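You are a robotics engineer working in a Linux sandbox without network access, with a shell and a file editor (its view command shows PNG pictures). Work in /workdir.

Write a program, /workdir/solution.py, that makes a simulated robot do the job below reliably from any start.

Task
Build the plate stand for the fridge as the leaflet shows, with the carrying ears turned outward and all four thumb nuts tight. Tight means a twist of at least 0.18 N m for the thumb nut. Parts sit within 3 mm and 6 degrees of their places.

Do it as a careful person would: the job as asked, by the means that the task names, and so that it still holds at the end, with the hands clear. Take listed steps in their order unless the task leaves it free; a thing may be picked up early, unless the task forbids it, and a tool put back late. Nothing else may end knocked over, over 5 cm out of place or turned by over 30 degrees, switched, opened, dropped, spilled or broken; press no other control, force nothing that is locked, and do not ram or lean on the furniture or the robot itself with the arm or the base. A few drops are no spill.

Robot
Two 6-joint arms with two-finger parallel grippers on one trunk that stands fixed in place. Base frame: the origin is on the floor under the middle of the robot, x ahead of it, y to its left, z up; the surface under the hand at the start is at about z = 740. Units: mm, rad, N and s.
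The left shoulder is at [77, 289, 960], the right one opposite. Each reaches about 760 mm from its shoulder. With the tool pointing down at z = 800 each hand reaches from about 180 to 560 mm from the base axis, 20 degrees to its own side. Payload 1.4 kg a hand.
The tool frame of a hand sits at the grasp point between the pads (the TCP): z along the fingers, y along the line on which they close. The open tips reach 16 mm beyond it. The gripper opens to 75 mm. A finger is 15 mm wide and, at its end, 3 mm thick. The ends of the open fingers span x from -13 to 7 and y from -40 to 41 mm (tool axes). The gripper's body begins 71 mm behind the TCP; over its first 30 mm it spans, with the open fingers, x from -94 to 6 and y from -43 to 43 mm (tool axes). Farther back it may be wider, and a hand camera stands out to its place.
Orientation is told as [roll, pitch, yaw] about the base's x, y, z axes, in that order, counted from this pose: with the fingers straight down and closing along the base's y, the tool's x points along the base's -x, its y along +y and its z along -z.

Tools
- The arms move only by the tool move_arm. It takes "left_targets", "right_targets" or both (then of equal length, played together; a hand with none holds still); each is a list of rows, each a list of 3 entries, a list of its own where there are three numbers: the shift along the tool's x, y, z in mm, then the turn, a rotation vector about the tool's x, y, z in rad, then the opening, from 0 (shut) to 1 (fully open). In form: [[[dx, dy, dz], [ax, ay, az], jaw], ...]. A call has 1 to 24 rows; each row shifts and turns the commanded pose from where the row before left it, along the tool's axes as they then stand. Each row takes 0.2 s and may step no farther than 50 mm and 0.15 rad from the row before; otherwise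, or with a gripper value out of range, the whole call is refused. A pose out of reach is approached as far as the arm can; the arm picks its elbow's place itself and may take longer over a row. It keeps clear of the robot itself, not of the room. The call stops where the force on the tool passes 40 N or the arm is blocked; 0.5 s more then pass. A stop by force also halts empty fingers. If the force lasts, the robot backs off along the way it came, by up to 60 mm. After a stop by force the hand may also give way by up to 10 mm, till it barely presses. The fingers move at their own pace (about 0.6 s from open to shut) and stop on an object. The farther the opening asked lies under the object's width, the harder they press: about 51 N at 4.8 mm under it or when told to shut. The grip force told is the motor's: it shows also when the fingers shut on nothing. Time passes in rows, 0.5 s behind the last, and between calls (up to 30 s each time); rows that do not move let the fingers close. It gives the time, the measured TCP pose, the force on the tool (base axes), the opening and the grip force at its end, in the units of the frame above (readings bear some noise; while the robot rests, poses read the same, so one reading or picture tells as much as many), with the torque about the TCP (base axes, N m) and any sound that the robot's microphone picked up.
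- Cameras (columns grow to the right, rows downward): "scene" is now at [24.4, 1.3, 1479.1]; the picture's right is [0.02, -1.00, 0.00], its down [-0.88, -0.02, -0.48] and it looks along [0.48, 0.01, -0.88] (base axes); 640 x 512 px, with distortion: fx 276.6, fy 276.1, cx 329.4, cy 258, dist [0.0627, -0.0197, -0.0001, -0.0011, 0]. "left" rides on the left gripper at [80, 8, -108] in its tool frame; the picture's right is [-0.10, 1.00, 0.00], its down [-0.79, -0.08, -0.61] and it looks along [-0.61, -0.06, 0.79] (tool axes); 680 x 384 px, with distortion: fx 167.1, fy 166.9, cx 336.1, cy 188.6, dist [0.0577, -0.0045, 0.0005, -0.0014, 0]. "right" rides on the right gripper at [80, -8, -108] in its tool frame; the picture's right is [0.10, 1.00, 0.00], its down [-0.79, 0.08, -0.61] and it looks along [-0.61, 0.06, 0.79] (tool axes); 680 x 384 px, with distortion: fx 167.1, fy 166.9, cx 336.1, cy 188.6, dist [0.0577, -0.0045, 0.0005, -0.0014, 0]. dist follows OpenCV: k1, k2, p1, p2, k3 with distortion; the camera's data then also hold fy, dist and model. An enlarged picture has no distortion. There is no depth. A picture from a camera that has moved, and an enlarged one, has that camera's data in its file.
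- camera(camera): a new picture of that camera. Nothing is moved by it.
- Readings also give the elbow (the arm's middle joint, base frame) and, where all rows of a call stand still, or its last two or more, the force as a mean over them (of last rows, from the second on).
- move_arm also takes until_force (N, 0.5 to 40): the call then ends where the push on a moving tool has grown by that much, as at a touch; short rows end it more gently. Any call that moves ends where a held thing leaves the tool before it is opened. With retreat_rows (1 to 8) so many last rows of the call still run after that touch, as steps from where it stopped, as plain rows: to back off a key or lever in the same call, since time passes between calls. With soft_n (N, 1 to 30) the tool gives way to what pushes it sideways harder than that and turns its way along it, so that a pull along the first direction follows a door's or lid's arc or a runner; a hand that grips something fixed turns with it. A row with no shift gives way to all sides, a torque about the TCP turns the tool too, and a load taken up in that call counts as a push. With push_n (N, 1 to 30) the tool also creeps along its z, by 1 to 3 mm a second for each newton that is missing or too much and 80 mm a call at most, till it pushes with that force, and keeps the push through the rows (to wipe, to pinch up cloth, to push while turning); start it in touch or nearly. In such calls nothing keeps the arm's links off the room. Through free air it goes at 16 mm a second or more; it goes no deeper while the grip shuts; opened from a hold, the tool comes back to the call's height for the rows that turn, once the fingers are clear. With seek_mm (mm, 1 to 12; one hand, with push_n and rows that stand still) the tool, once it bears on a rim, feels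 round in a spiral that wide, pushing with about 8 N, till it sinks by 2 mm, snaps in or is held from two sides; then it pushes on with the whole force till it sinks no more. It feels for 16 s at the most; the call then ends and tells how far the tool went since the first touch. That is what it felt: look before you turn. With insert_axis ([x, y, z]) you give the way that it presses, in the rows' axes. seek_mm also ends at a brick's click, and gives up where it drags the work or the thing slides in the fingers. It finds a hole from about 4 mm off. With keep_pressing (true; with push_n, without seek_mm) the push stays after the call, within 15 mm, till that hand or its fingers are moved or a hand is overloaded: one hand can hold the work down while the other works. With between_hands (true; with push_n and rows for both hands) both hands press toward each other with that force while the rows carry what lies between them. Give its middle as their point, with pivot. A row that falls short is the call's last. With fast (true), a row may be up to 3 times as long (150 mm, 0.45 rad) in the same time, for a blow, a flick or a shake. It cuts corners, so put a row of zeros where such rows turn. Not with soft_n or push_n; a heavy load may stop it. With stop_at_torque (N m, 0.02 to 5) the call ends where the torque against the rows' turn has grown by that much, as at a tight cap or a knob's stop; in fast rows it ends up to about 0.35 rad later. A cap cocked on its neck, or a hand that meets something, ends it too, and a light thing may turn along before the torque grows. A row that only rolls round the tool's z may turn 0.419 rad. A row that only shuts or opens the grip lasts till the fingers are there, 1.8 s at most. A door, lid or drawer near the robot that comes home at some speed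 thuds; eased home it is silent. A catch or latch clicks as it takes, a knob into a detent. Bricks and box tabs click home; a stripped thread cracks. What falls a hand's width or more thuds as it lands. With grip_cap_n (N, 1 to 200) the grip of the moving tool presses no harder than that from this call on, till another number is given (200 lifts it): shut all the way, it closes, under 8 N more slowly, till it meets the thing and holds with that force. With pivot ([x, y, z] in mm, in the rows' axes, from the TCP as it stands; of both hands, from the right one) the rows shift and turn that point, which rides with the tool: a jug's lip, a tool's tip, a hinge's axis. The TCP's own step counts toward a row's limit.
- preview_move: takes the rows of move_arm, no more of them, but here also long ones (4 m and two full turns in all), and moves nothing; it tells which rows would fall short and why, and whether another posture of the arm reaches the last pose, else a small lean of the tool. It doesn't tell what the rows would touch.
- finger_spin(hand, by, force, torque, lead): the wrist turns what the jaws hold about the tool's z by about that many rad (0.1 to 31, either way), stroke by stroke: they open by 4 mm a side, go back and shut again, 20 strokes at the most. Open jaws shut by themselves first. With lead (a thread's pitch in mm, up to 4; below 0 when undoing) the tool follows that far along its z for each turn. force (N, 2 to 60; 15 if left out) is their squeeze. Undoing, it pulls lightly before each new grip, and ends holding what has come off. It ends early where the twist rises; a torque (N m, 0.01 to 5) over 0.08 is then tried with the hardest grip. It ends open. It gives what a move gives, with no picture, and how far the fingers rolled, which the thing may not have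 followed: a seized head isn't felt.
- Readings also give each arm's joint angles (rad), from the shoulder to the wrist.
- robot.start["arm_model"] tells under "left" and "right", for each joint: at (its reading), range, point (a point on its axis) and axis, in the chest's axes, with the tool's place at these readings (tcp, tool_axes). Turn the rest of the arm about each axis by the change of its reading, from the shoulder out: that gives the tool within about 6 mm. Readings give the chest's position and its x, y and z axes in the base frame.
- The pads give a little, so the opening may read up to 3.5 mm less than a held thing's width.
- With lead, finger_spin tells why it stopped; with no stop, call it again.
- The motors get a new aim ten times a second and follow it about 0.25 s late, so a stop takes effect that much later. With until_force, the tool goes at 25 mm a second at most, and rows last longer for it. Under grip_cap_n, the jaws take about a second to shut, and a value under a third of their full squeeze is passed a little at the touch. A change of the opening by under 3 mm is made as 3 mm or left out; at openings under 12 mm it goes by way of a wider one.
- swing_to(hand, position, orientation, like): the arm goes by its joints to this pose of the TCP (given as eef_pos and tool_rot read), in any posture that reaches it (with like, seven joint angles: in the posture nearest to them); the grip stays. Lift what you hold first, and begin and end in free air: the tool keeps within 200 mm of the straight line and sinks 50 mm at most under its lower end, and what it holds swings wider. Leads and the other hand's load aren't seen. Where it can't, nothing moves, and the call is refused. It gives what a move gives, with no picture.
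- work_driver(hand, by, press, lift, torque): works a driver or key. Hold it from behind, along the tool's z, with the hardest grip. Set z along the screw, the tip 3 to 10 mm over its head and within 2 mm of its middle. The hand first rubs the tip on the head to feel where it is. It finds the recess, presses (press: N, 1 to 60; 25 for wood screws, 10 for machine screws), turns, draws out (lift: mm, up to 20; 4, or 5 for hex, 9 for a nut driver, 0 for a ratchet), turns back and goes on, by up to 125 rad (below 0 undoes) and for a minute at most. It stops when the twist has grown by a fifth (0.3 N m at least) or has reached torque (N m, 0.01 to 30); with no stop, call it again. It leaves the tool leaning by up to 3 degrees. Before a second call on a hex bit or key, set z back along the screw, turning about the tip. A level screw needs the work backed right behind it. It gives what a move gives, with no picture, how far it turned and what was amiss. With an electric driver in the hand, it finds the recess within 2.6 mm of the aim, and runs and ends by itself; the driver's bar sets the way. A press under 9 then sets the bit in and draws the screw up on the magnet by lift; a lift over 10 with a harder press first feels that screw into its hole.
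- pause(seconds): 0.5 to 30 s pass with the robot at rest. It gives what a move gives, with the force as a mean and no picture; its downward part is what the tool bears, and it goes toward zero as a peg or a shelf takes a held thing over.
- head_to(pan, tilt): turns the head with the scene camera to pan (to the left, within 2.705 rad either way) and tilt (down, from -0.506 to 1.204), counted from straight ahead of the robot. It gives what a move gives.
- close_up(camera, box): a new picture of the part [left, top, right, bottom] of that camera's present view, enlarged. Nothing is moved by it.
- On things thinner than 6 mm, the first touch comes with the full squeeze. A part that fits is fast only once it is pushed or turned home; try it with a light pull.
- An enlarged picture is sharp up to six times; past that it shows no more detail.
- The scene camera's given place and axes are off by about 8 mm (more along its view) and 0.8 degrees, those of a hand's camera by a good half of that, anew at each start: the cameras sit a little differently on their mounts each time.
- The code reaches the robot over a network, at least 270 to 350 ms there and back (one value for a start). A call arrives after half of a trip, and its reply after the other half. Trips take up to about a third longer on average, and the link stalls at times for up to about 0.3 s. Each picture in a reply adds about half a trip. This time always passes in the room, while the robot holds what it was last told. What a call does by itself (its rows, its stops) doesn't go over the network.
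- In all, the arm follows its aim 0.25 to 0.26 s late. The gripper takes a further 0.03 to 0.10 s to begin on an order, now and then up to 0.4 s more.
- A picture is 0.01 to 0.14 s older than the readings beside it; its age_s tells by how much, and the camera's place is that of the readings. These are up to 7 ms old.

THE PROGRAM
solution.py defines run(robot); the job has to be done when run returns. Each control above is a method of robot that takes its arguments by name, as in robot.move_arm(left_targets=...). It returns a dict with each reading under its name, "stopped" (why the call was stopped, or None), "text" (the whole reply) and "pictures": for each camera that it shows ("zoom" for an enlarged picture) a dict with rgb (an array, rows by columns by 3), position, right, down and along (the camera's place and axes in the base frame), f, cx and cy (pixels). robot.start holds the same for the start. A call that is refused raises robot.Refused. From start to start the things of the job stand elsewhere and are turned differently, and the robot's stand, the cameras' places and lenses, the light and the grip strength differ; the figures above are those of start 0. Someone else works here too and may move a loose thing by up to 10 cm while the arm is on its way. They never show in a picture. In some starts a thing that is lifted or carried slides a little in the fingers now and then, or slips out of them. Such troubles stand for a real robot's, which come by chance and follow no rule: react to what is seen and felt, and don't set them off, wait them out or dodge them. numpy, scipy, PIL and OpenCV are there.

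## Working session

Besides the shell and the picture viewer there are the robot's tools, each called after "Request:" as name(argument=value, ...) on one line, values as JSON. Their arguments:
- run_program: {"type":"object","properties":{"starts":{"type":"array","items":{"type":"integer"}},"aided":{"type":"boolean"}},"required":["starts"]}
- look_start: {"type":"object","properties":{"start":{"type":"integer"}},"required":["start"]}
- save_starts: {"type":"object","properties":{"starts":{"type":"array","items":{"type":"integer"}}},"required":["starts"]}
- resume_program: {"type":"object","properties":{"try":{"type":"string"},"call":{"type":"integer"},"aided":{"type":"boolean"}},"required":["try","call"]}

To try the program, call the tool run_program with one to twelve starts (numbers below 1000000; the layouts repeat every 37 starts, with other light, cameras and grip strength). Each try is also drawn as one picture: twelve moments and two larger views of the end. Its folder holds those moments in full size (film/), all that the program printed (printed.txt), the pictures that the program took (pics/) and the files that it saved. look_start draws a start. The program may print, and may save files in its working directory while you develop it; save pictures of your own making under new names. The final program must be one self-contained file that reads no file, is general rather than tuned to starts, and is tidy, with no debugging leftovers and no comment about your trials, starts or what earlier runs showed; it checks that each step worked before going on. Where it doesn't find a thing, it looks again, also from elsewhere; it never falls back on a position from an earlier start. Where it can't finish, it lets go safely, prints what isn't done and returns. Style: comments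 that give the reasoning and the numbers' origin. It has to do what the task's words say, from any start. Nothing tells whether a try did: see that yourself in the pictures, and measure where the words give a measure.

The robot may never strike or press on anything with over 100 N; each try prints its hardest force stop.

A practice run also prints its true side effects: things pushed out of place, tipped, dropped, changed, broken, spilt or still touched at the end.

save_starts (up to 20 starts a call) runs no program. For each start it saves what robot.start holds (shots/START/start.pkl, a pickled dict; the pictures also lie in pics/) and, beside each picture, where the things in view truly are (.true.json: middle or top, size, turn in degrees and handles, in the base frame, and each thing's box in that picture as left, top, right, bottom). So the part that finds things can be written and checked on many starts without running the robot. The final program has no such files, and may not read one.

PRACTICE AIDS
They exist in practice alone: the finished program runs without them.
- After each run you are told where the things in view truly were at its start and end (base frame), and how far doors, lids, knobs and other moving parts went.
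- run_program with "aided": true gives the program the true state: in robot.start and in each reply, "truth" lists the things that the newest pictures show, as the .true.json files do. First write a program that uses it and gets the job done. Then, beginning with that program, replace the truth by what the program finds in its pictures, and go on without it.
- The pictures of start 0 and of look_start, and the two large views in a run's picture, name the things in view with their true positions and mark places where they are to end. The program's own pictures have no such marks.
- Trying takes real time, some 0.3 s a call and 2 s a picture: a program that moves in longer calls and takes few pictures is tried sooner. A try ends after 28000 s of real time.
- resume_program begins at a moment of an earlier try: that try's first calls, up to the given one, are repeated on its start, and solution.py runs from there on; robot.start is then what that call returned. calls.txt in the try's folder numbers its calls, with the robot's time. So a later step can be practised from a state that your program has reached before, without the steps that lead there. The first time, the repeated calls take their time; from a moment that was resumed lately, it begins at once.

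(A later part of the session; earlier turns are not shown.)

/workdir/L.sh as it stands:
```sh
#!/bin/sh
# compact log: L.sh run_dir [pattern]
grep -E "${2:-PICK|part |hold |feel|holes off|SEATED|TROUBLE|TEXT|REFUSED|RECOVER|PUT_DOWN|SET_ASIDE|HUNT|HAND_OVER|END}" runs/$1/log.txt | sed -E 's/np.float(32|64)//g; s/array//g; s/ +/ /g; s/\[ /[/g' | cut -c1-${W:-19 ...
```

```bash
cd /workdir && sed -n 331,615p p/70_planning.py; cat dev.py
```

```text
            free = np.flatnonzero(gaps[:, k] > -99)
            high = free[-1] if len(free) else 0
            blocked = np.flatnonzero(gaps[:high + 1, k] < (0.5 if kind in (RING, NUT, EAR) else 3))
            low = blocked[-1] + 1 if len(blocked) else 0
            # Only a sleeve may slide, once it is well on its rod, and less far than would make it thud.
            if low == 0 or (kind in (SHORT, LONG) and low <= high and lifts[low] <= min(top - 25, 75)):
                clear[s, g], drop[s, g] = lifts[high], lifts[low]
                cost[s, g] = (lifts[low] / 40) ** 2 + 2 * ramp(reach[low:high + 1, s].min(), 0.25, 0) ** 2 \
                    + (max(8 - gaps[low + 1:high + 1, k].min(initial=8), 0) / 3) ** 2
        if kind is not NUT:  # which the hand leaves the way it came
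            possible = np.flatnonzero(np.isfinite(cost[:, g]))
            T[possible, g, 2, 3] += drop[possible, g]
            leave, before[possible, g] = room.access(arm, T[possible, g], grip.width, spare=4)
            cost[possible, g] += 0.3 * leave
        if kind is EAR:  # from some sides, the bars hide all of the board
            for s in np.flatnonzero(np.isfinite(cost[:, g])):
                cost[s, g] += 3 * ramp(board_shown(room, arm, shift(z=top) @ T[s, g], stand), 0.35, 0.05)
    return Choice(cost + room.reluctance(X @ np.array([grip.held for grip in grips])), part=X, tool=T, before=before, clear=clear, drop=drop)


def rolling(arm, X, start, end, step, sink=0.0):
    """Postures that turn a hand clockwise about a nut at X, from one angle to another, as it sinks by so many mm."""
    shares = eased(abs(end - start) / step)
    path = arm.solve(np.array([shift(z=-s * sink) @ X @ turn(2, -start - s * (end - start)) @ NUT.grips[0].held for s in shares]))
    if np.isnan(path).any():
        raise Trouble(f"the {arm.side} hand can't turn the nut")
    return path


def stroke(arm, X):
    """The clockwise angles between which a hand can turn about a nut at X, 3 rad at most and as far from its limits as can be."""
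    angles = np.arange(-3.2, 3.21, 0.1)
    q = arm.solve(X @ turn(2, -angles) @ NUT.grips[0].held)
    here = abs(angles).argmin()
    room = np.where(own_gap(arm.frames(np.nan_to_num(q))) > 0, arm.slack(q), -1)
    ends = [(i, j) for i in range(here + 1) for j in range(here + 1, min(i + 31, len(angles)))]
    i, j = max(ends, key=lambda e: (e[1] - e[0]) * ramp(room[e[0]:e[1] + 1].min(), 0, 0.12) + room[e[0]:e[1] + 1].min())
    return angles[i], angles[j]


def on_level_ground(chart, points):
    """For rows of points: 0 if all lie on the bare table, MAT if all on a clear piece of mat, else NaN."""
    table = morph(chart.table & (1 - chart.mats), cv2.MORPH_ERODE, 5, 5)
    mat = morph(chart.mats & (1 - chart.clutter), cv2.MORPH_ERODE, 7, 7)
    return np.where(chart.read(table, points).all(-1), 0, np.where(chart.read(mat, points).all(-1), MAT, np.nan))


def spots(room, kind, count):
    """Roomy, level places where a part can be put down the right way up, well spread over the table."""
    yaws = around(1) if kind.round else around(12)[:12 // len(kind.same)]
    X = np.array([shift(x, y, TABLE) @ turn(2, yaw) for x in range(220, 560, 20) for y in range(-480, 500, 20) for yaw in yaws])
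    core = balls(kind.body, np.eye(4))
    X[:, 2, 3] += on_level_ground(room.chart, put(X, np.vstack([core[:, :3], kind.corners[::3]])))
    X = X[np.isfinite(X[:, 2, 3])]
    gap = room.ball_gap(put_balls(X, core), floor=False)
    X, gap = X[gap > 20], gap[gap > 20]
    # Near the middle both arms reach it.
    appeal, out = np.minimum(gap, 70) - 0.15 * norm(X[:, :2, 3] - (380, 0), axis=1), []
    while len(out) < count and (appeal > -np.inf).any():
        out.append(Part(kind, X[appeal.argmax()]))
        away = norm(put(X, kind.holes) - put(out[-1].X, kind.holes), axis=-1).max(-1)
        appeal = np.where(away < 50, -np.inf, appeal - 30 * ramp(away, 200, 50))
    return out


class Onward:
    """What it costs to bring a part from a hand to any of its open places, for each arm and grip."""

    STOP = 3.0  # for putting it down and taking it anew
    HAND_OVER = 9.0  # for passing it to the other hand in the air
    EASY = 4.0  # a way that costs less than this is taken without looking further

    def __init__(self, room, arms, kind, stand, places):
        self.room, self.arms, self.kind, self.stops = room, arms, kind, None
        self.cost = {arm: np.min([fits(room, arm, kind, stand, place, kind.grips).cost for place in places], axis=0) for arm in arms}

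    def allow_stops(self, more):
        """Lets it be put down on the way, twice at most, or handed over; `stops` gets the places with the cost from there."""
        if self.stops is None:
            places = more + spots(self.room, self.kind, 10)
            down, up = ([{arm: takes(self.room, arm, place, self.kind.grips, letting_go).cost for arm in self.arms}
                         for place in places] for letting_go in (True, False))
            for _ in range(2):
                rest = [self.STOP + min((take[arm] + self.cost[arm]).min() for arm in self.arms) for take in up]
                self.cost = {arm: np.min([cost, *(d[arm] + r for d, r in zip(down, rest))], axis=0) for arm, cost in self.cost.items()}
            self.stops = [(place, r) for place, r in zip(places, rest) if np.isfinite(r)]
            self.in_one_hand = self.cost
            self.cost = {arm: np.minimum(self.cost[arm], self.HAND_OVER + self.cost[arm.rig.other(arm)].min()) for arm in self.arms}

    def add_stops(self, holder, grip):
        """Looks among many more spots for a few on which a hand can put the part down as it holds it."""
        places = (place for place in spots(self.room, self.kind, 80) if np.isfinite(takes(self.room, holder, place, [grip], True).cost[0]))
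        for place in itertools.islice(places, 4):
            rest = min((takes(self.room, arm, place, self.kind.grips).cost + self.in_one_hand[arm]).min() for arm in self.arms)
            self.stops.append((place, self.STOP + rest))


def meeting(chart, things, giver, onward):
    """Where in the air one hand can pass its part to the other, for which each grip costs `onward`.

    Tells the part's pose there, the taking grip, and the taker's pose in the part's frame.
    """
    taker, kind = giver.rig.other(giver), giver.part.kind
    turns = np.tile(np.eye(4), (1500, 1, 1))
    turns[:, :3, :3] = Rotation.random(len(turns), random_state=0).as_matrix()
    X = np.concatenate([shift(x, y, z) @ turns @ shift(*-kind.middle) for x in (330, 430) for y in (-70, 0, 70) for z in (1010, 1090)])

    def reach(arm, T):
        return np.minimum(arm.slack(arm.solve(T)), arm.slack(arm.solve(T @ shift(z=-BACK))))

    ease = reach(giver, X @ giver.hold)
    X, ease, options = X[ease > 0.12], ease[ease > 0.12], []
    for g in onward.argsort()[:24]:
        grip = kind.grips[g]
        for hold in kind.same @ grip.pose:
            # Each hand has to be clear of the other, with the open one anywhere on its way in or out.
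            gap = min(hand_gap(put(inv(a) @ b @ shift(z=-back), hand_points(wide + 10, True)), narrow).min() for back in (0, 12, 30)
                      for a, b, narrow, wide in ((giver.hold, hold, giver.grip.width, grip.width), (hold, giver.hold, grip.width, giver.grip.width)))
            if gap > 4 and np.isfinite(onward[g]):
                both = np.minimum(ease, reach(taker, X @ hold))
                options += [(onward[g] + grip.cost + 3 * ramp(gap, 12, 4) + 4 * ramp(both[k], 0.5, 0), X[k], grip, hold)
                            for k in np.argsort(-both)[:8] if both[k] > 0.12]
    for _, pose, grip, hold in sorted(options, key=lambda option: option[0])[:200]:
        qa, qb = (arm.solve(pose @ h @ np.array([np.eye(4), shift(z=-BACK)])) for arm, h in ((giver, giver.hold), (taker, hold)))
        room = Room(chart, things)
        if min(room.clearance(giver, qa, FULL, giver.load).min(), room.clearance(taker, qb, FULL).min()) > MARGIN + 5 \
                and Room(chart, [], giver, qa[0]).clearance(taker, qb, grip.width + 10).min() > 2:
            return pose, grip, hold
    raise Trouble(f"the {kind.name} can't be passed from hand to hand")


def can_take(room, arms, part):
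    return any(np.isfinite(takes(room, arm, part, part.kind.grips).cost).any() for arm in arms)


def shove_aims(room, arms, part):
    """Level pushes after which a part could be taken, the most promising first: where, which way, how far, and its pose then."""
    chart, kind, core, aims = room.chart, part.kind, balls(*part.thing), []
    # One that only leans on something will come to lie flat.
    flat = upright(part.X) if tilt_of(part.X) < 0.9 else part.X
    ways = turn(2, around(18))[:, :3, 0]
    pushes = list(itertools.product(ways, (35, 70, 110), [np.zeros(3)]))
    if kind is BAR:
        # A finger would slide along it, unless it pushes nearly across it, or on its end.
        ends = np.outer((1, -1), flat[:3, 0])
        pushes = [*itertools.product(ways[abs(ways @ ends[0]) < 0.45], (35, 70, 110), [np.zeros(3), *100 * ends]),
                  *itertools.product(ends, (70, 110, 150, 190), [np.zeros(3)])]
    for way, length, lever in pushes:
        moves = np.array([shift(*s * way) for s in np.linspace(10, length, 8)])
        if lever.any():
            # Pushed near one end, a bar swings about a point halfway to the other.
            pivot = part.centre - 0.65 * lever
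            moves = shift(*pivot) @ turn(2, np.arctan(np.cross(lever / 100, moves[:, :3, 3])[:, 2] / 165)) @ shift(*-pivot)
        swept = put_balls(moves, core)
        # It may slide or roll on for some way, and has to stay on the table.
        ahead = put(moves[-1], [part.centre, part.centre + lever]) + 25 * way
        if room.ball_gap(swept, floor=False).min() > 3 and chart.on_table(ahead).all():
            floor = chart.height(swept[-1]).max()
            X = kind.resting(moves[-1] @ flat, put(moves[-1], part.centre), floor)
            cost = min(takes(room, arm, Part(kind, X), kind.grips).cost.min() for arm in arms)
            cost += length / 25 + max(0, floor - kind.bottom(part.X)) + 30 * chart.read(chart.clutter, swept).mean()
            aims.append((cost, part.centre + lever, way, length, X))
    return [aim[1:] for aim in sorted(aims, key=lambda aim: aim[0]) if np.isfinite(aim[0])]


def shove_plan(room, arms, part):
    """How nearly shut fingers can push or rake a part to where it can be taken; `room` doesn't have the part in it.

    Tells the arm, its tool's poses from before to after, and the part's pose then; None if there is no way.
    """
    core = balls(*part.thing)
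    circle = np.column_stack([np.cos(around(12)), np.sin(around(12)), np.zeros(12)])
    leans = [np.eye(4)] + [twist(np.r_[0, 0, 0, lean * axis]) for lean in (0.25, 0.45, 0.55, 0.65, 0.8, 0.95) for axis in circle]
    attitudes = np.array([lean @ yaw @ DOWN for lean in leans for yaw in turn(2, around(12))])
    for (point, way, length, X), back in itertools.product(shove_aims(room, arms, part)[:25], (16, 8, 28)):
        behind = point - np.arange(part.kind.size + 4)[:, None] * way
        rim = behind[(norm((behind[:, None] - core[:, :3])[..., :2], axis=2) < core[:, 3] + 2).any(1)][-1]
        tips = rim + np.linspace(-back, length - 4, 6)[:, None] * way
        tips[:, 2] = room.chart.height(tips[:, None] + 9 * circle).max(1) + 4
        T, best = np.array([shift(*tip) @ attitudes @ shift(z=-TIP) for tip in tips]), (np.inf, None)
        # On their way down, the fingers may already nudge it on a little.
        at_start = Room(room.chart, [*room.things, (part.kind.body, shift(*12 * way) @ part.X)])
        for arm in arms:
            free = T[:, room.clearance(arm, arm.solve(T).reshape(-1, 6), SHOVE_GAP, dig=9).reshape(len(T), -1).min(0) > 2]
            if free.size:
                (start, before), (end, after) = at_start.access(arm, free[0], SHOVE_GAP, 0), room.access(arm, free[-1], SHOVE_GAP, 0)
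                # A finger's broad side pushes best, and an upright one doesn't ride up on the part.
                cost = start + end + room.reluctance(free[0]) - 2 * abs(free[0, :, :3, 1] @ way) + 3 * free[0, :, 2, 2]
                k = cost.argmin()
                if cost[k] < best[0]:
                    best = cost[k], (arm, [before[k], *free[:, k], after[k]], X)
        if best[1]:
            return best[1]
    return None


def viewpoints(room, arm, target, distance):
    """Free postures from which a hand's camera has the target 17 degrees off the fingers' way,
    which is clear of them, and the tool's poses in these."""
    eye = arm.rig.cal.mounts[arm.side][:3, 3] + distance * np.array([-np.sin(0.3), 0, np.cos(0.3)])
    T = shift(*target) @ np.array([turn(2, yaw) @ turn(1, -pitch) @ turn(2, roll) @ DOWN @ shift(*-eye)
                                   for yaw in around(18) for pitch in (0, 0.3, 0.6, 0.9) for roll in (0, 0.8, -0.8)])
    q = arm.solve(T)
    free = (arm.slack(q) > 0.15) & (T[:, 0, 3] > 205) & (room.clearance(arm, q, FULL) > MARGIN + 10)
    return q[free], T[free]


def overreach(arms, X):
    """For stands at X: how far the worst rod's end lies beyond where a hand can turn a nut, fingers straight down."""
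    rods, radii, beyond = put(X, [(*rod, 0) for rod in RODS]), np.arange(320.0, 420.0), []
    for arm in arms:
        shoulder = np.array([60, 300 * arm.sign, 0])
        T = np.array([shift(*shoulder) @ shift(r, 0, TABLE + ROD_TOP + 5) for r in radii]) @ NUT.grips[0].held
        beyond.append(norm((rods - shoulder)[..., :2], axis=-1) - radii[arm.slack(arm.solve(T)) > 0.05].max(initial=320))
    return np.min(beyond, axis=0).max(-1)


def stand_goals(chart, parts, arms, here):
    """Better places for the stand, on the bare table: the best first, each with the parts in its way."""
    X = np.array([shift(x, y, TABLE) @ turn(2, yaw_of(here) + yaw) for x in range(280, 440, 10)
                  for y in range(-140, 150, 10) for yaw in np.radians(np.arange(-100, 101, 10))])
    rim = np.array([(x, y, 0) for x in np.linspace(-135, 135, 10) for y in np.linspace(-75, 75, 6)])
    X = X[(on_level_ground(chart, put(X, rim)) == 0) & (overreach(arms, X) < overreach(arms, here) - 15)]
    gaps = np.full((len(X), len(parts) + 1), 99.0)
    for k, part in enumerate(parts):
        core = balls(*part.thing)
        gaps[:, k] = (norm(np.maximum(abs(put(inv(X), core[:, :3])[..., :2]) - (135, 75), 0), axis=-1) - core[:, 3]).min(1)
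    far, near = overreach(arms, X), put(X, [(*rod, 0) for rod in RODS])[..., 0].min(1)
    cost = (np.maximum(far + 40, 0) / 40) ** 2 + 10 * (far > 0) + (np.maximum(260 - near, 0) / 20) ** 2 \
        + (ramp(gaps, 60, 8) ** 2 + 4 * (gaps < 8)).sum(1)
    while np.isfinite(cost).any():
        best = cost.argmin()
        yield X[best], [part for part, gap in zip(parts, gaps[best]) if gap < 8]
        cost[norm(put(X, rim[[0, -1]]) - put(X[best], rim[[0, -1]]), axis=-1).max(-1) < 35] = np.inf


def carried(here, goal, lift, shares):
    """The stand's poses, lifted, on the way to the goal."""
    yaw = yaw_of(inv(here) @ goal)
    return np.array([shift(*(s * (goal - here)[:3, 3] + lift * UP)) @ here @ turn(2, s * yaw) for s in shares])


def carry_plan(chart, loose, group, arms, here, goal):
    """How both hands, on two rods that lie diagonally, carry the stand `group` to the goal: the lift,
    and for each arm its tool's poses in the stand's frame (holding, before, after). None if they can't."""
    room, core = Room(chart, loose), np.vstack([balls(body, Y) for body, Y in group])
    # Low over the table, else over the flat parts, else over the standing sleeves.
    lift = next((h for h in (18, 45, 100) if room.ball_gap(put_balls(carried(here, goal, h, np.linspace(0, 1, 19)), core)).min() > 12), None)
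    if lift is None:
        return None
    way = np.array([here, *carried(here, goal, lift, np.linspace(0, 1, 7)), goal])
    rooms = [Room(chart, loose + [(body, X @ Y) for body, Y in group]) for X in (here, goal)]
    filled = max(put(Y, body[0].corners)[:, 2].max() for body, Y in group)
    grips = [(turn(2, yaw) @ Grip((0, 0, z), 8, pitch).pose, (pitch / 60) ** 2 + z / 100) for yaw in around(24)
             for z in (ROD_TOP - 45, ROD_TOP - 9) if z > filled + 6 for pitch in (0, 20, 35, 50, 65)]

    def best_holds(arm, rod):
        G, cost = shift(*rod) @ np.array([G for G, _ in grips]), np.array([c for _, c in grips])
        q = arm.solve(way[:, None] @ G)
        reach = arm.slack(q).min(0)
        cost = cost + 3 * ramp(reach, 0.3, 0) ** 2
        keep = [k for k in cost.argsort() if reach[k] > 0.08][:40]
        G, cost, q = G[keep], cost[keep], q[:, keep]
        cost[room.clearance(arm, q.reshape(-1, 6), 8).reshape(q.shape[:2]).min(0) < MARGIN] = np.inf
        (start, before), (end, after) = (r.access(arm, X @ G, 8) for r, X in zip(rooms, (here, goal)))
        cost += 0.3 * (start + end)
        keep = np.isfinite(cost)
        poses = np.stack([G, inv(here) @ before, inv(goal) @ after], 1)
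        return cost[keep], np.concatenate([q, arm.solve(np.array([before, after]))])[:, keep], poses[keep]

    best = np.inf, None
    for rod, opposite in zip(RODS, RODS[::-1]):
        (cost_a, qa, poses_a), (cost_b, qb, poses_b) = best_holds(arms[0], rod), best_holds(arms[1], opposite)
        if len(cost_a) and len(cost_b):
            # All along the way, and while either hand comes or goes with the other one holding on.
            last = len(way) - 1
            pairs = [(k, k) for k in range(len(way))] + [(0, -2), (-2, 0), (last, -1), (-1, last)]
            gap = np.min([arms_gap(arms, (qa[i, :, None], qb[j, None])) for i, j in pairs], axis=0)
            cost = np.where(gap > 25, cost_a[:, None] + cost_b + 2 * ramp(gap, 70, 25), np.inf)
            i, j = np.unravel_index(cost.argmin(), cost.shape)
            if cost[i, j] < best[0]:
                best = cost[i, j], (lift, dict(zip(arms, (poses_a[i], poses_b[j]))))
    return best[1]


import glob,time,pickle,sys,re
for _f in sorted(glob.glob('/workdir/p/[1-9]*.py')): exec(compile(open(_f).read(),_f,'exec'))
from data import *
np.set_printoptions(precision=2,suppress=True,linewidth=170)
def draw(v,things,im=None,col=(0,255,0),others=(),k=1):
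    if im is None: im=cv2.resize(v.rgb,None,fx=k,fy=k,interpolation=cv2.INTER_CUBIC)[...,::-1].copy()
    for u in v.outline(things,others,gap=3)[1]: cv2.circle(im,tuple(np.round((u+.5)*k-.5).astype(int)),0 if k==1 else 1,col,-1)
    return im
def grid(ims,cols,f,scale=1):
    h=max(i.shape[0] for i in ims);w=max(i.shape[1] for i in ims); M=np.zeros((h*((len(ims)+cols-1)//cols),w*cols,3),np.uint8)
    for n,i in enumerate(ims): M[n//cols*h:n//cols*h+i.shape[0],n%cols*w:n%cols*w+i.shape[1]]=i
    cv2.imwrite(f,M if scale==1 else cv2.resize(M,None,fx=scale,fy=scale,interpolation=cv2.INTER_AREA))
def frames(run,pat):
    """(call, picture file, line) for logged lines"""
    calls=[l.split() for l in open(f'runs/{run}/calls.txt')]; shots=[int(c[0]) for c in calls if c[-1]=='close_up']
    files=dict(zip(shots,sorted(glob.glob(f'runs/{run}/pics/*zoom.png'))))
    for l in open(f'runs/{run}/log.txt'):
        m=re.match(r'\[(\d+) t\d+\]\s*'+pat,l)
        if m: yield int(m[1]),files[int(m[1])],l
KINDS={k.name:k for k in [STAND,*KIT]}
class U(pickle.Unpickler):
    def persistent_load(s,i): return None if i=='robot' else globals()[i[6:]] if i.startswith('class ') else KINDS[i]
    def find_class(s,m,n): return globals()[n] if 'run_path' in m else super().find_class(m,n)
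def loadjob(f): return U(open(f,'rb')).load()
def dumped(run,*names):
    files=sorted(glob.glob(f'runs/{run}/pics/*zoom.png')); f=open(f'runs/{run}/frames.pkl','rb')
    while True:
        try: d=pickle.load(f)
        except EOFError: return
        if d['name'] in names: d['file']=files[d['pic']-1]; d['things']=[(KINDS[k],X) for k,X in d['things']]; yield d
import json
def loadpic(f):
    d=json.load(open(f[:-4]+'.json')); d['rgb']=cv2.imread(f)[...,::-1].copy(); return d
def viewof(d,white=np.zeros(3),screens=()): return View(loadpic(d['file']),d['camera'],white,screens)
```

```bash
cd /workdir && W=420 ./L.sh 031_start36 "." | awk -F'[][ ]' '$2>=560 && $2<=631' | grep -v "turn \|nut 0" | cut -c1-420 | tail -52
```

```text
[590 t1591] TEXT TIGHTEN most 0.30 at 1.20 [-118.99 -44.91 176.88]
[591 t1591] stand left [0.65 0.6 0.61] local [-0.11 -0.71 0.07 -0.04 0.03 -0.03] 
[593 t1596] straight [268.95 180.09 961.57] off [0.85 -0.35 0.49] 0.7 deg F [1.6 0.7 -1.2]
[593 t1596] STATE saved; cpu 395
[593 t1596] PICK right thumb nut [478.25 -66.96 752.54]
[594 t1610] travel left [330. 400. 1170.] off [-0.42 0.62 0.97]
[595 t1615] travel right [482.57 -82.54 826.61] off [0.64 2.98 2.71]
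[596 t1615] TROUBLE in see_part the thumb nut isn't where it was [0.01 0.01 0.1 0.04 0.05 0.03]
[596 t1615] RECOVER
[597 t1622] travel right [330. -400. 1170.] off [-0.02 -2.59 0.27]
[600 t1622] survey [302.08 56.71] -96 []
[600 t1622] STATE saved; cpu 505
[600 t1622] HUNT
[602 t1660] travel right [205.29 -171.38 918.32] off [1.04 -0.18 0.18]
[603 t1660] CLOSER [200. -160. 740.] [('th', 323, -105, 751, 41, 0.64)]
[603 t1660] STATE saved; cpu 507
[603 t1660] TEXT SHOVE thumb nut [323.89 -105.83 751.43]
[605 t1692] travel right [300.15 -121.13 816.94] off [-0.09 0.24 1.5 ]
[606 t1695] straight [300.15 -92.86 758.41] off [-0.87 2.13 1.57] 0.6 deg F [-0.3 -0.8 0.9]
[608 t1701] straight [336.15 -151.34 824.94] off [-0.55 0.49 -0.27] 0.4 deg F [-0.5 0.5 -0.8]
[609 t1708] travel right [343.49 -138.59 933.82] off [-0.02 0.8 -0.1 ]
[610 t1708] CLOSER [350.7 -128.32 755.5 ] [('th', 332, -115, 760, 68, 0.8)]
[610 t1708] TEXT SHOVED True [332.82 -115.5 760.96]
[610 t1708] STATE saved; cpu 529
[610 t1708] PICK right thumb nut [332.82 -115.5 760.96]
[612 t1732] travel right [366.16 -135.28 824.08] off [-1.31 0.53 1.43]
[613 t1732] part thumb nut [325.7 -105.6 748.76] moved [-7.11 9.9 -12.2 ] tilt 44 0.87 
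[615 t1742] travel right [324.66 -156.29 802.77] off [-4.09 0.01 -0.05]
[616 t1742] part thumb nut [327.3 -104.45 749.46] moved [1.59 1.15 0.71] tilt 45 0.63 
[617 t1747] straight [324.17 -129.92 778.29] off [-1.68 -0.43 -0.52] 0.5 deg F [0.1 -0.7 0.7]
[618 t1749] straight [327.11 -108.35 758.3 ] off [-0.21 0.91 1.39] 0.3 deg F [-0.5 -0.9 1.8]
[620 t1752] straight [327.11 -108.35 783.3 ] off [0.62 -0.99 -0.12] 0.2 deg F [0.5 0.9 -1. ]
[621 t1752] hold right 25.1 good 0.73 n 197 vs grip [-0.47 -0.15 -0.73 0. -1.12 -0.01] 
[621 t1752] picked pitch 91
[621 t1752] PUT_DOWN
[623 t1774] TROUBLE in travel a move was stopped: stopped in row 13 (right hand): the arm was blocked (forearm on something outside); the commanded pose is now the measured one [0.72 0.72 0.73 0.72 0.39 0.7 ]
[623 t1774] RECOVER
[625 t1779] travel right [330. -400. 1170.] off [2.47 -0.43 -3.88]
[628 t1779] survey [302.09 56.7 ] -96 []
[628 t1779] PUT_DOWN
[628 t1779] TROUBLE in put_down there is no place to put the thumb nut down []
[628 t1779] RECOVER
[631 t1779] survey [302.1 56.7] -96 []
[631 t1779] PUT_DOWN
[631 t1779] TROUBLE in put_down there is no place to put the thumb nut down []
[631 t1779] RECOVER
```

View /workdir/runs/031_start36/film.png

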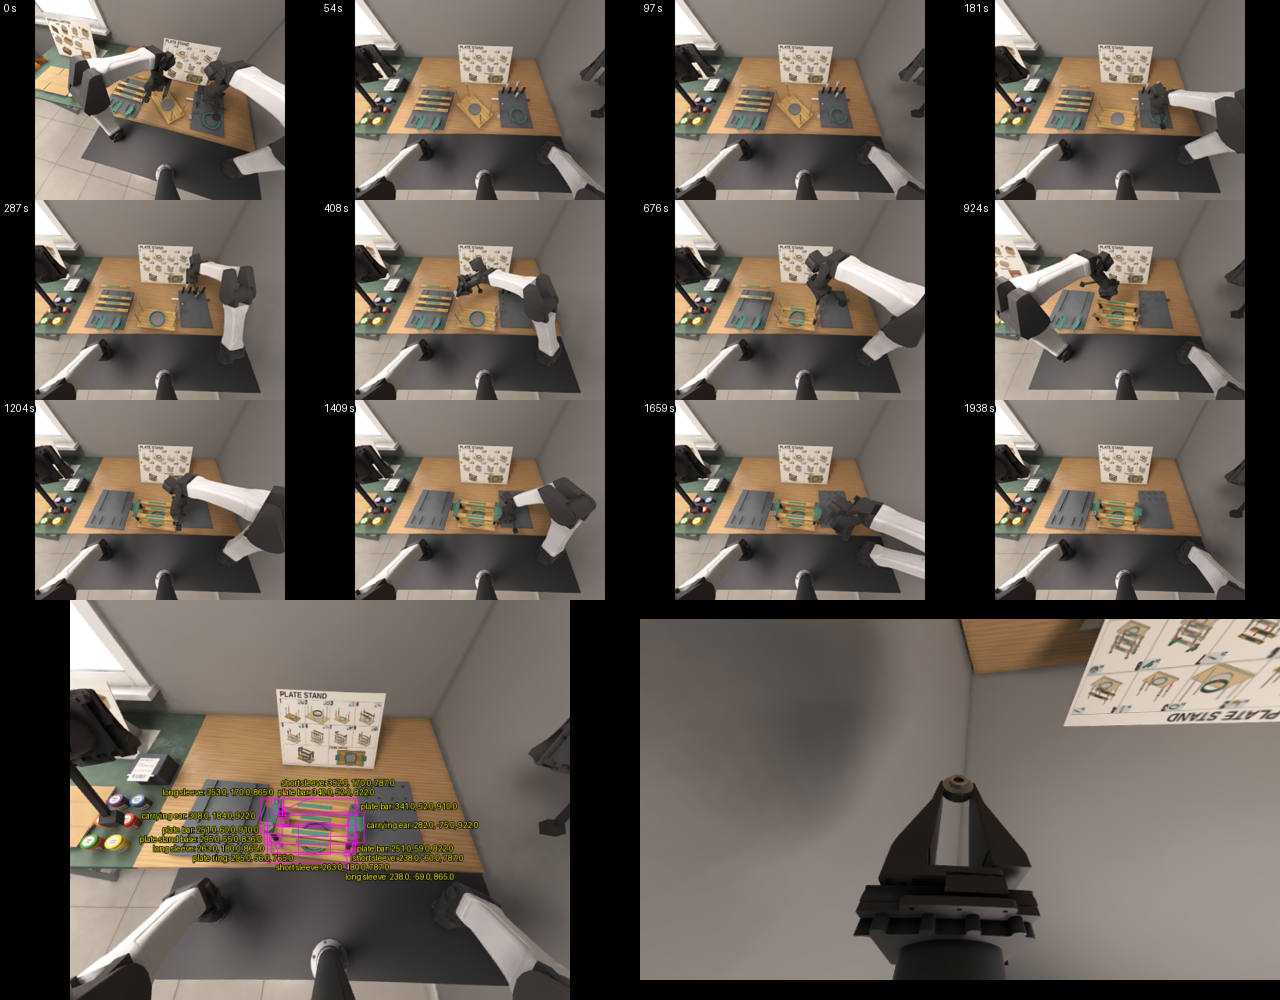

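```bash
cd /workdir && grep -a "^\[623" runs/031_start36/log.txt | head -2 | cut -c1-1200; ls runs/031_start36 | head -20; sed -n 1,241p p/60_arms.py
```

```text
[623 t1774]    TEXT move_arm time: 1774.3 | left_eef_pos: [328.9, 399.4, 1174.7] | left_contact_force: [0.7, -0.5, -0.1] | left_wrist_torque: [0.01, 0.04, 0.01] | left_opening: 38.2 | left_gripper_force: 0.1 | right_eef_pos: [225.7, -118.3, 1238.6] | right_contact_force: [7.4, -4.0, 0.4] | right_wrist_torque: [0.03, -0.03, 0.08] | right_opening: 25.1 | right_gripper_force: 55.2 | right joints allow a turn about the tool's z of: [1.92, -1.745] | the right forearm leant on something, up to 64 N |  | hardest press of base, trunk or arm so far: 63 N | stops so far: 1 | stopped in row 13 (right hand): the arm was blocked (forearm on something outside); the commanded pose is now the measured one
[623 t1774]    TROUBLE in travel a move was stopped: stopped in row 13 (right hand): the arm was blocked (forearm on something outside); the commanded pose is now the measured one [0.72 0.72 0.73 0.72 0.39 0.7 ]
calls.txt
film
film.png
frames.pkl
log.txt
ov
pics
printed.txt
solution.py
st
# -------------------------------------------------------------------------------------- arms

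FULL = 75.0  # the gripper's widest opening


class Trouble(Exception):
    """A step didn't work. The job looks at the table again and goes on from what it sees."""


# A picture that shows too little can also make a fit fail in its arithmetic.
SETBACKS = (Trouble, ValueError, TypeError, LookupError, ArithmeticError, cv2.error)


def read_pose(state, side):
    T = shift(*state[side + "_eef_pos"])
    T[:3, :3] = Rotation.from_euler("xyz", state[side + "_tool_rot"]).as_matrix() @ DOWN[:3, :3]
    return T


def eased(count):
    """Shares of a way for rows that start and end gently."""
    steps = np.r_[0.5, np.ones(max(0, int(np.ceil(count - 1.2)))), 0.5, 0.2]
    return np.cumsum(steps) / steps.sum()


class Arm:
    """One arm. Its postures are true joint angles: the readings plus the calibration's offsets.

    Friction lets a joint follow only when its command leads by some 10 mrad, and its weight makes
    it sag. So each command is set ahead by both, as learnt from where moves end. Since the joints
    stick and slip, the tool still ends about a millimetre off.
    """

    FRICTION = np.array([0.0055, 0.012, 0.012, 0.012, 0.010, 0.010])
    FINE = np.array([0.0005, 0.0005, 0.0005, 0.001, 0.001, 0.001])  # 0.2 mm at the tool

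    def __init__(self, rig, side):
        self.rig, self.side, self.sign = rig, side, SIDES[side]
        self.friction, self.sag, self.way = self.FRICTION.copy(), np.zeros(6), np.ones(6)
        self.aim, self.in_step = self.read, False  # the command, and whether it is exactly known
        self.jaw = FULL
        self.part = self.grip = self.hold = None  # what it holds, by which Grip, and the tool's pose in it
        self.way_out = None  # where the tool has to go, straight, before it is free to travel

    @property
    def read(self):
        # The pose is told more finely than the joints.
        q = np.delete(self.rig.state[self.side + "_joint angles"], 2)
        fine = inverse(self.sign, read_pose(self.rig.state, self.side))
        return fine if (abs(fine - q) < 0.005).all() else q

    @property
    def offsets(self):
        return self.rig.cal.part(self.side, 1)

    @property
    def q(self):
        return self.read + self.offsets

    @property
    def pose(self):
        return self.rig.cal.tool(self.side, self.read)

    @property
    def opening(self):
        return self.rig.state[self.side + "_opening"]

    @property
    def torque(self):
        """About the vertical, as it resists a clockwise turn (N m)."""
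        return self.rig.state[self.side + "_wrist_torque"][2]

    @property
    def load(self):
        """What it holds, as balls in the tool's frame."""
        return None if self.part is None else balls(self.part.kind.body, inv(self.hold))

    def solve(self, T):
        return inverse(self.sign, inv(self.rig.cal.foot(self.side)) @ T)

    def slack(self, q):
        return slack(q - self.offsets)

    def frames(self, q):
        foot = self.rig.cal.foot(self.side)
        return [foot @ frame for frame in links(self.sign, q)]

    def line(self, T, step=15.0):
        """Postures that take the tool straight to T, at most `step` mm a row."""
        here = self.pose
        way = untwist(inv(here) @ T)
        path = self.solve(np.array([here @ twist(s * way) for s in eased(max(norm(way[:3]), 200 * norm(way[3:])) / step)]))
        if np.isnan(path).any():
            raise Trouble(f"the {self.side} hand's way is out of reach")
        return path

    def sweep(self, postures):
        """Rows through the postures by the joints, at most 40 mm or 0.13 rad each."""
        path = []
        for a, b in zip([self.q, *postures], postures):
            T = forward(self.sign, a + np.linspace(0, 1, 9)[:, None] * (b - a))
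            steps = np.array([untwist(step) for step in inv(T[:-1]) @ T[1:]])
            count = 8 * max(norm(steps[:, :3], axis=1).max() / 40, norm(steps[:, 3:], axis=1).max() / 0.13)
            path.extend(a + eased(count)[:, None] * (b - a))

    def commands(self, path):
        """Commands for a path, each joint ahead by its lag; and which joints end it in a good slide."""
        out, at, run = [self.aim], self.read, np.zeros(6)
        for q in path - self.offsets:
            moving = abs(q - at) > self.FINE
            way = np.where(moving, np.sign(q - at), self.way)
            run = run * (way == self.way) + moving * abs(q - at)
            at, self.way = np.where(moving, q, at), way
            out.append(np.where(moving, q + self.sag + way * self.friction, out[-1]).clip(LOW, HIGH))
        return np.array(out), run > 0.01

    def has_strayed(self):
        """In free air, whether it lies farther from its command than friction allows."""
        return (abs(self.aim - self.read - self.sag) > self.friction + 0.018).any()

    def learn(self, sliding):
        surprise = sliding * np.clip(self.aim - self.read - self.sag - self.way * self.friction, -0.008, 0.008)
        self.sag += 0.35 * surprise
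        self.friction += 0.08 * self.way * surprise


class Rig:
    """The robot: its arms, its cameras and their calibration."""

    def __init__(self, robot):
        self.robot, self.state = robot, dict(robot.start)
        self.lenses = robot.start["pictures"]
        self.cal = Calibration({side: inv(read_pose(self.state, side)) @ frame_of(self.lenses[side]) for side in SIDES}, None)
        self.whites = {name: table_colour(picture["rgb"]) for name, picture in self.lenses.items()}
        self.arms = [Arm(self, side) for side in SIDES]

    def other(self, arm):
        return self.arms[arm is self.arms[0]]

    def call(self, tool, **arguments):
        try:
            reply = getattr(self.robot, tool)(**arguments)
        except self.robot.Refused as refusal:
            raise Trouble(f"a call was refused: {refusal}") from refusal
        self.state.update(reply)
        return reply

    def get_in_step(self, arm):
        """Rows count from the last command. Where that isn't known, one absolute move sets it."""
        if not arm.in_step:
            aim = arm.read + arm.sag
            T = forward(arm.sign, aim)
            # If it is refused, the learnt lags make up for the difference till the next try.
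            with contextlib.suppress(Trouble):
                self.call("swing_to", hand=arm.side, position=T[:3, 3].tolist(), like=np.insert(aim, 2, 0).tolist(),
                          orientation=Rotation.from_matrix((T @ DOWN)[:3, :3]).as_euler("xyz").tolist())
                arm.aim, arm.in_step = aim, True

    def send(self, commands, jaws=None, **options):
        """Plays joint commands {arm: (n, 6)}, the present one first, as rows of move_arm.

        `jaws` are the openings on the way to each further command, if they change.
        """
        # Long steps are cut up, alike for both arms, to keep under 50 mm and 0.15 rad a row (if fast, 3 times that).
        pieces, stride = 1, 3 if options.get("fast") else 1
        for arm, c in commands.items():
            T = forward(arm.sign, c)
            steps = np.array([untwist(step) for step in inv(T[:-1]) @ T[1:]])
            pieces = np.maximum(pieces, np.maximum(norm(steps[:, :3], axis=1) / 47, norm(steps[:, 3:], axis=1) / 0.145) / stride)
        marks = np.r_[0, np.concatenate([i + np.arange(1, n + 1) / n for i, n in enumerate(np.ceil(pieces))])]
        commands = {arm: np.column_stack([np.interp(marks, range(len(c)), j) for j in c.T]) for arm, c in commands.items()}
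        for first in range(0, len(marks) - 1, 24):
            for arm, c in commands.items():
                T = forward(arm.sign, c[first:first + 25])
                options[arm.side + "_targets"] = rows = []
                for x, mark in zip(map(untwist, inv(T[:-1]) @ T[1:]), marks[first:]):
                    if jaws is not None:
                        arm.jaw = float(jaws[min(int(mark), len(jaws) - 1)])
                    rows.append([x[:3].tolist(), x[3:].tolist(), arm.jaw / FULL])
            stopped = self.call("move_arm", **options)["stopped"]
            for arm, c in commands.items():
                arm.aim, arm.in_step = (arm.read, False) if stopped else (c[first:first + 25][-1], arm.in_step)
            if stopped:
                raise Trouble(f"a move was stopped: {stopped}")

    def follow(self, paths, free=False, **options):
        """Moves arms along paths {arm: postures} of equal length; `free` says that they end in free air."""
        plans = {arm: arm.commands(path) for arm, path in paths.items()}
        self.send({arm: np.vstack([c, c[-1]]) for arm, (c, _) in plans.items()}, **options)
        for arm, (_, sliding) in plans.items():
            if free and arm.has_strayed():
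                # The robot has changed a row, to keep clear of itself; the next rows would count from elsewhere.
                arm.in_step = False
                self.get_in_step(arm)
                self.follow({arm: arm.sweep(paths[arm][-1:])})
            else:
                arm.learn(sliding & free)

    def set_jaws(self, openings, squeeze=200):
        for arm, opening in openings.items():
            arm.jaw = float(np.clip(opening, 0, FULL))
        self.send({arm: np.array([arm.aim] * 2) for arm in openings}, grip_cap_n=squeeze)

    def overview(self):
        """The table in three enlarged pictures of the head camera: x from 160 to 830, y to 700 either way."""
        lens = self.lenses["scene"]
        tiles = []
        for middle in (-0.56, 0, 0.56):
            box = lens["f"] * np.array([middle - 0.42, -0.3, middle + 0.42, 0.372]) + [lens["cx"], lens["cy"]] * 2
            tiles.append(self.snap("scene", box))
        if self.cal.head is None:
            self.cal.head = frame_of(tiles[0])
        return mosaic(tiles)

    def scene_view(self, picture):
        hands = [thing for arm in self.arms for thing in hand_at(arm.pose, arm.opening)]
        return View(picture, self.cal.camera("scene"), self.whites["scene"], [MOUNT, *hands])

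    def snap(self, camera, box):
        """An enlarged picture of a box, which is pushed inside the camera's view if need be."""
        size = np.array(self.lenses[camera]["rgb"].shape[1::-1])
        extent = np.minimum(np.subtract(box[2:], box[:2]), size)
        corner = np.clip(box[:2], 0, size - extent)
        return self.call("close_up", camera=camera, box=np.r_[corner, corner + extent].round(2).tolist())["pictures"]["zoom"]

    def hand_view(self, arm, picture):
        return View(picture, self.cal.camera(arm.side, arm.read), self.whites[arm.side], hand_at(arm.pose, arm.opening))

    def look(self, arm, points, narrowest=150):
        """An enlarged view, from a hand's camera, of as many of the points as it can show."""
        lens = self.lenses[arm.side]
        size = np.array(lens["rgb"].shape[1::-1])
        local = put(inv(self.cal.camera(arm.side, arm.read)), points)
        flat = (local[:, :2] / np.maximum(local[:, 2:], 10)).clip(-1.05, 1.05)
        half = max(narrowest / 2, ((np.ptp(flat, axis=0) * lens["f"] / 2 + 8) * size[0] / size).max()) * size / size[0]
        middle = (flat.min(0) + flat.max(0)) / 2
        middle = middle * (1 + lens["dist"][0] * middle @ middle) * lens["f"] + [lens["cx"], lens["cy"]]
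        return self.hand_view(arm, self.snap(arm.side, np.r_[middle - half, middle + half]))
```

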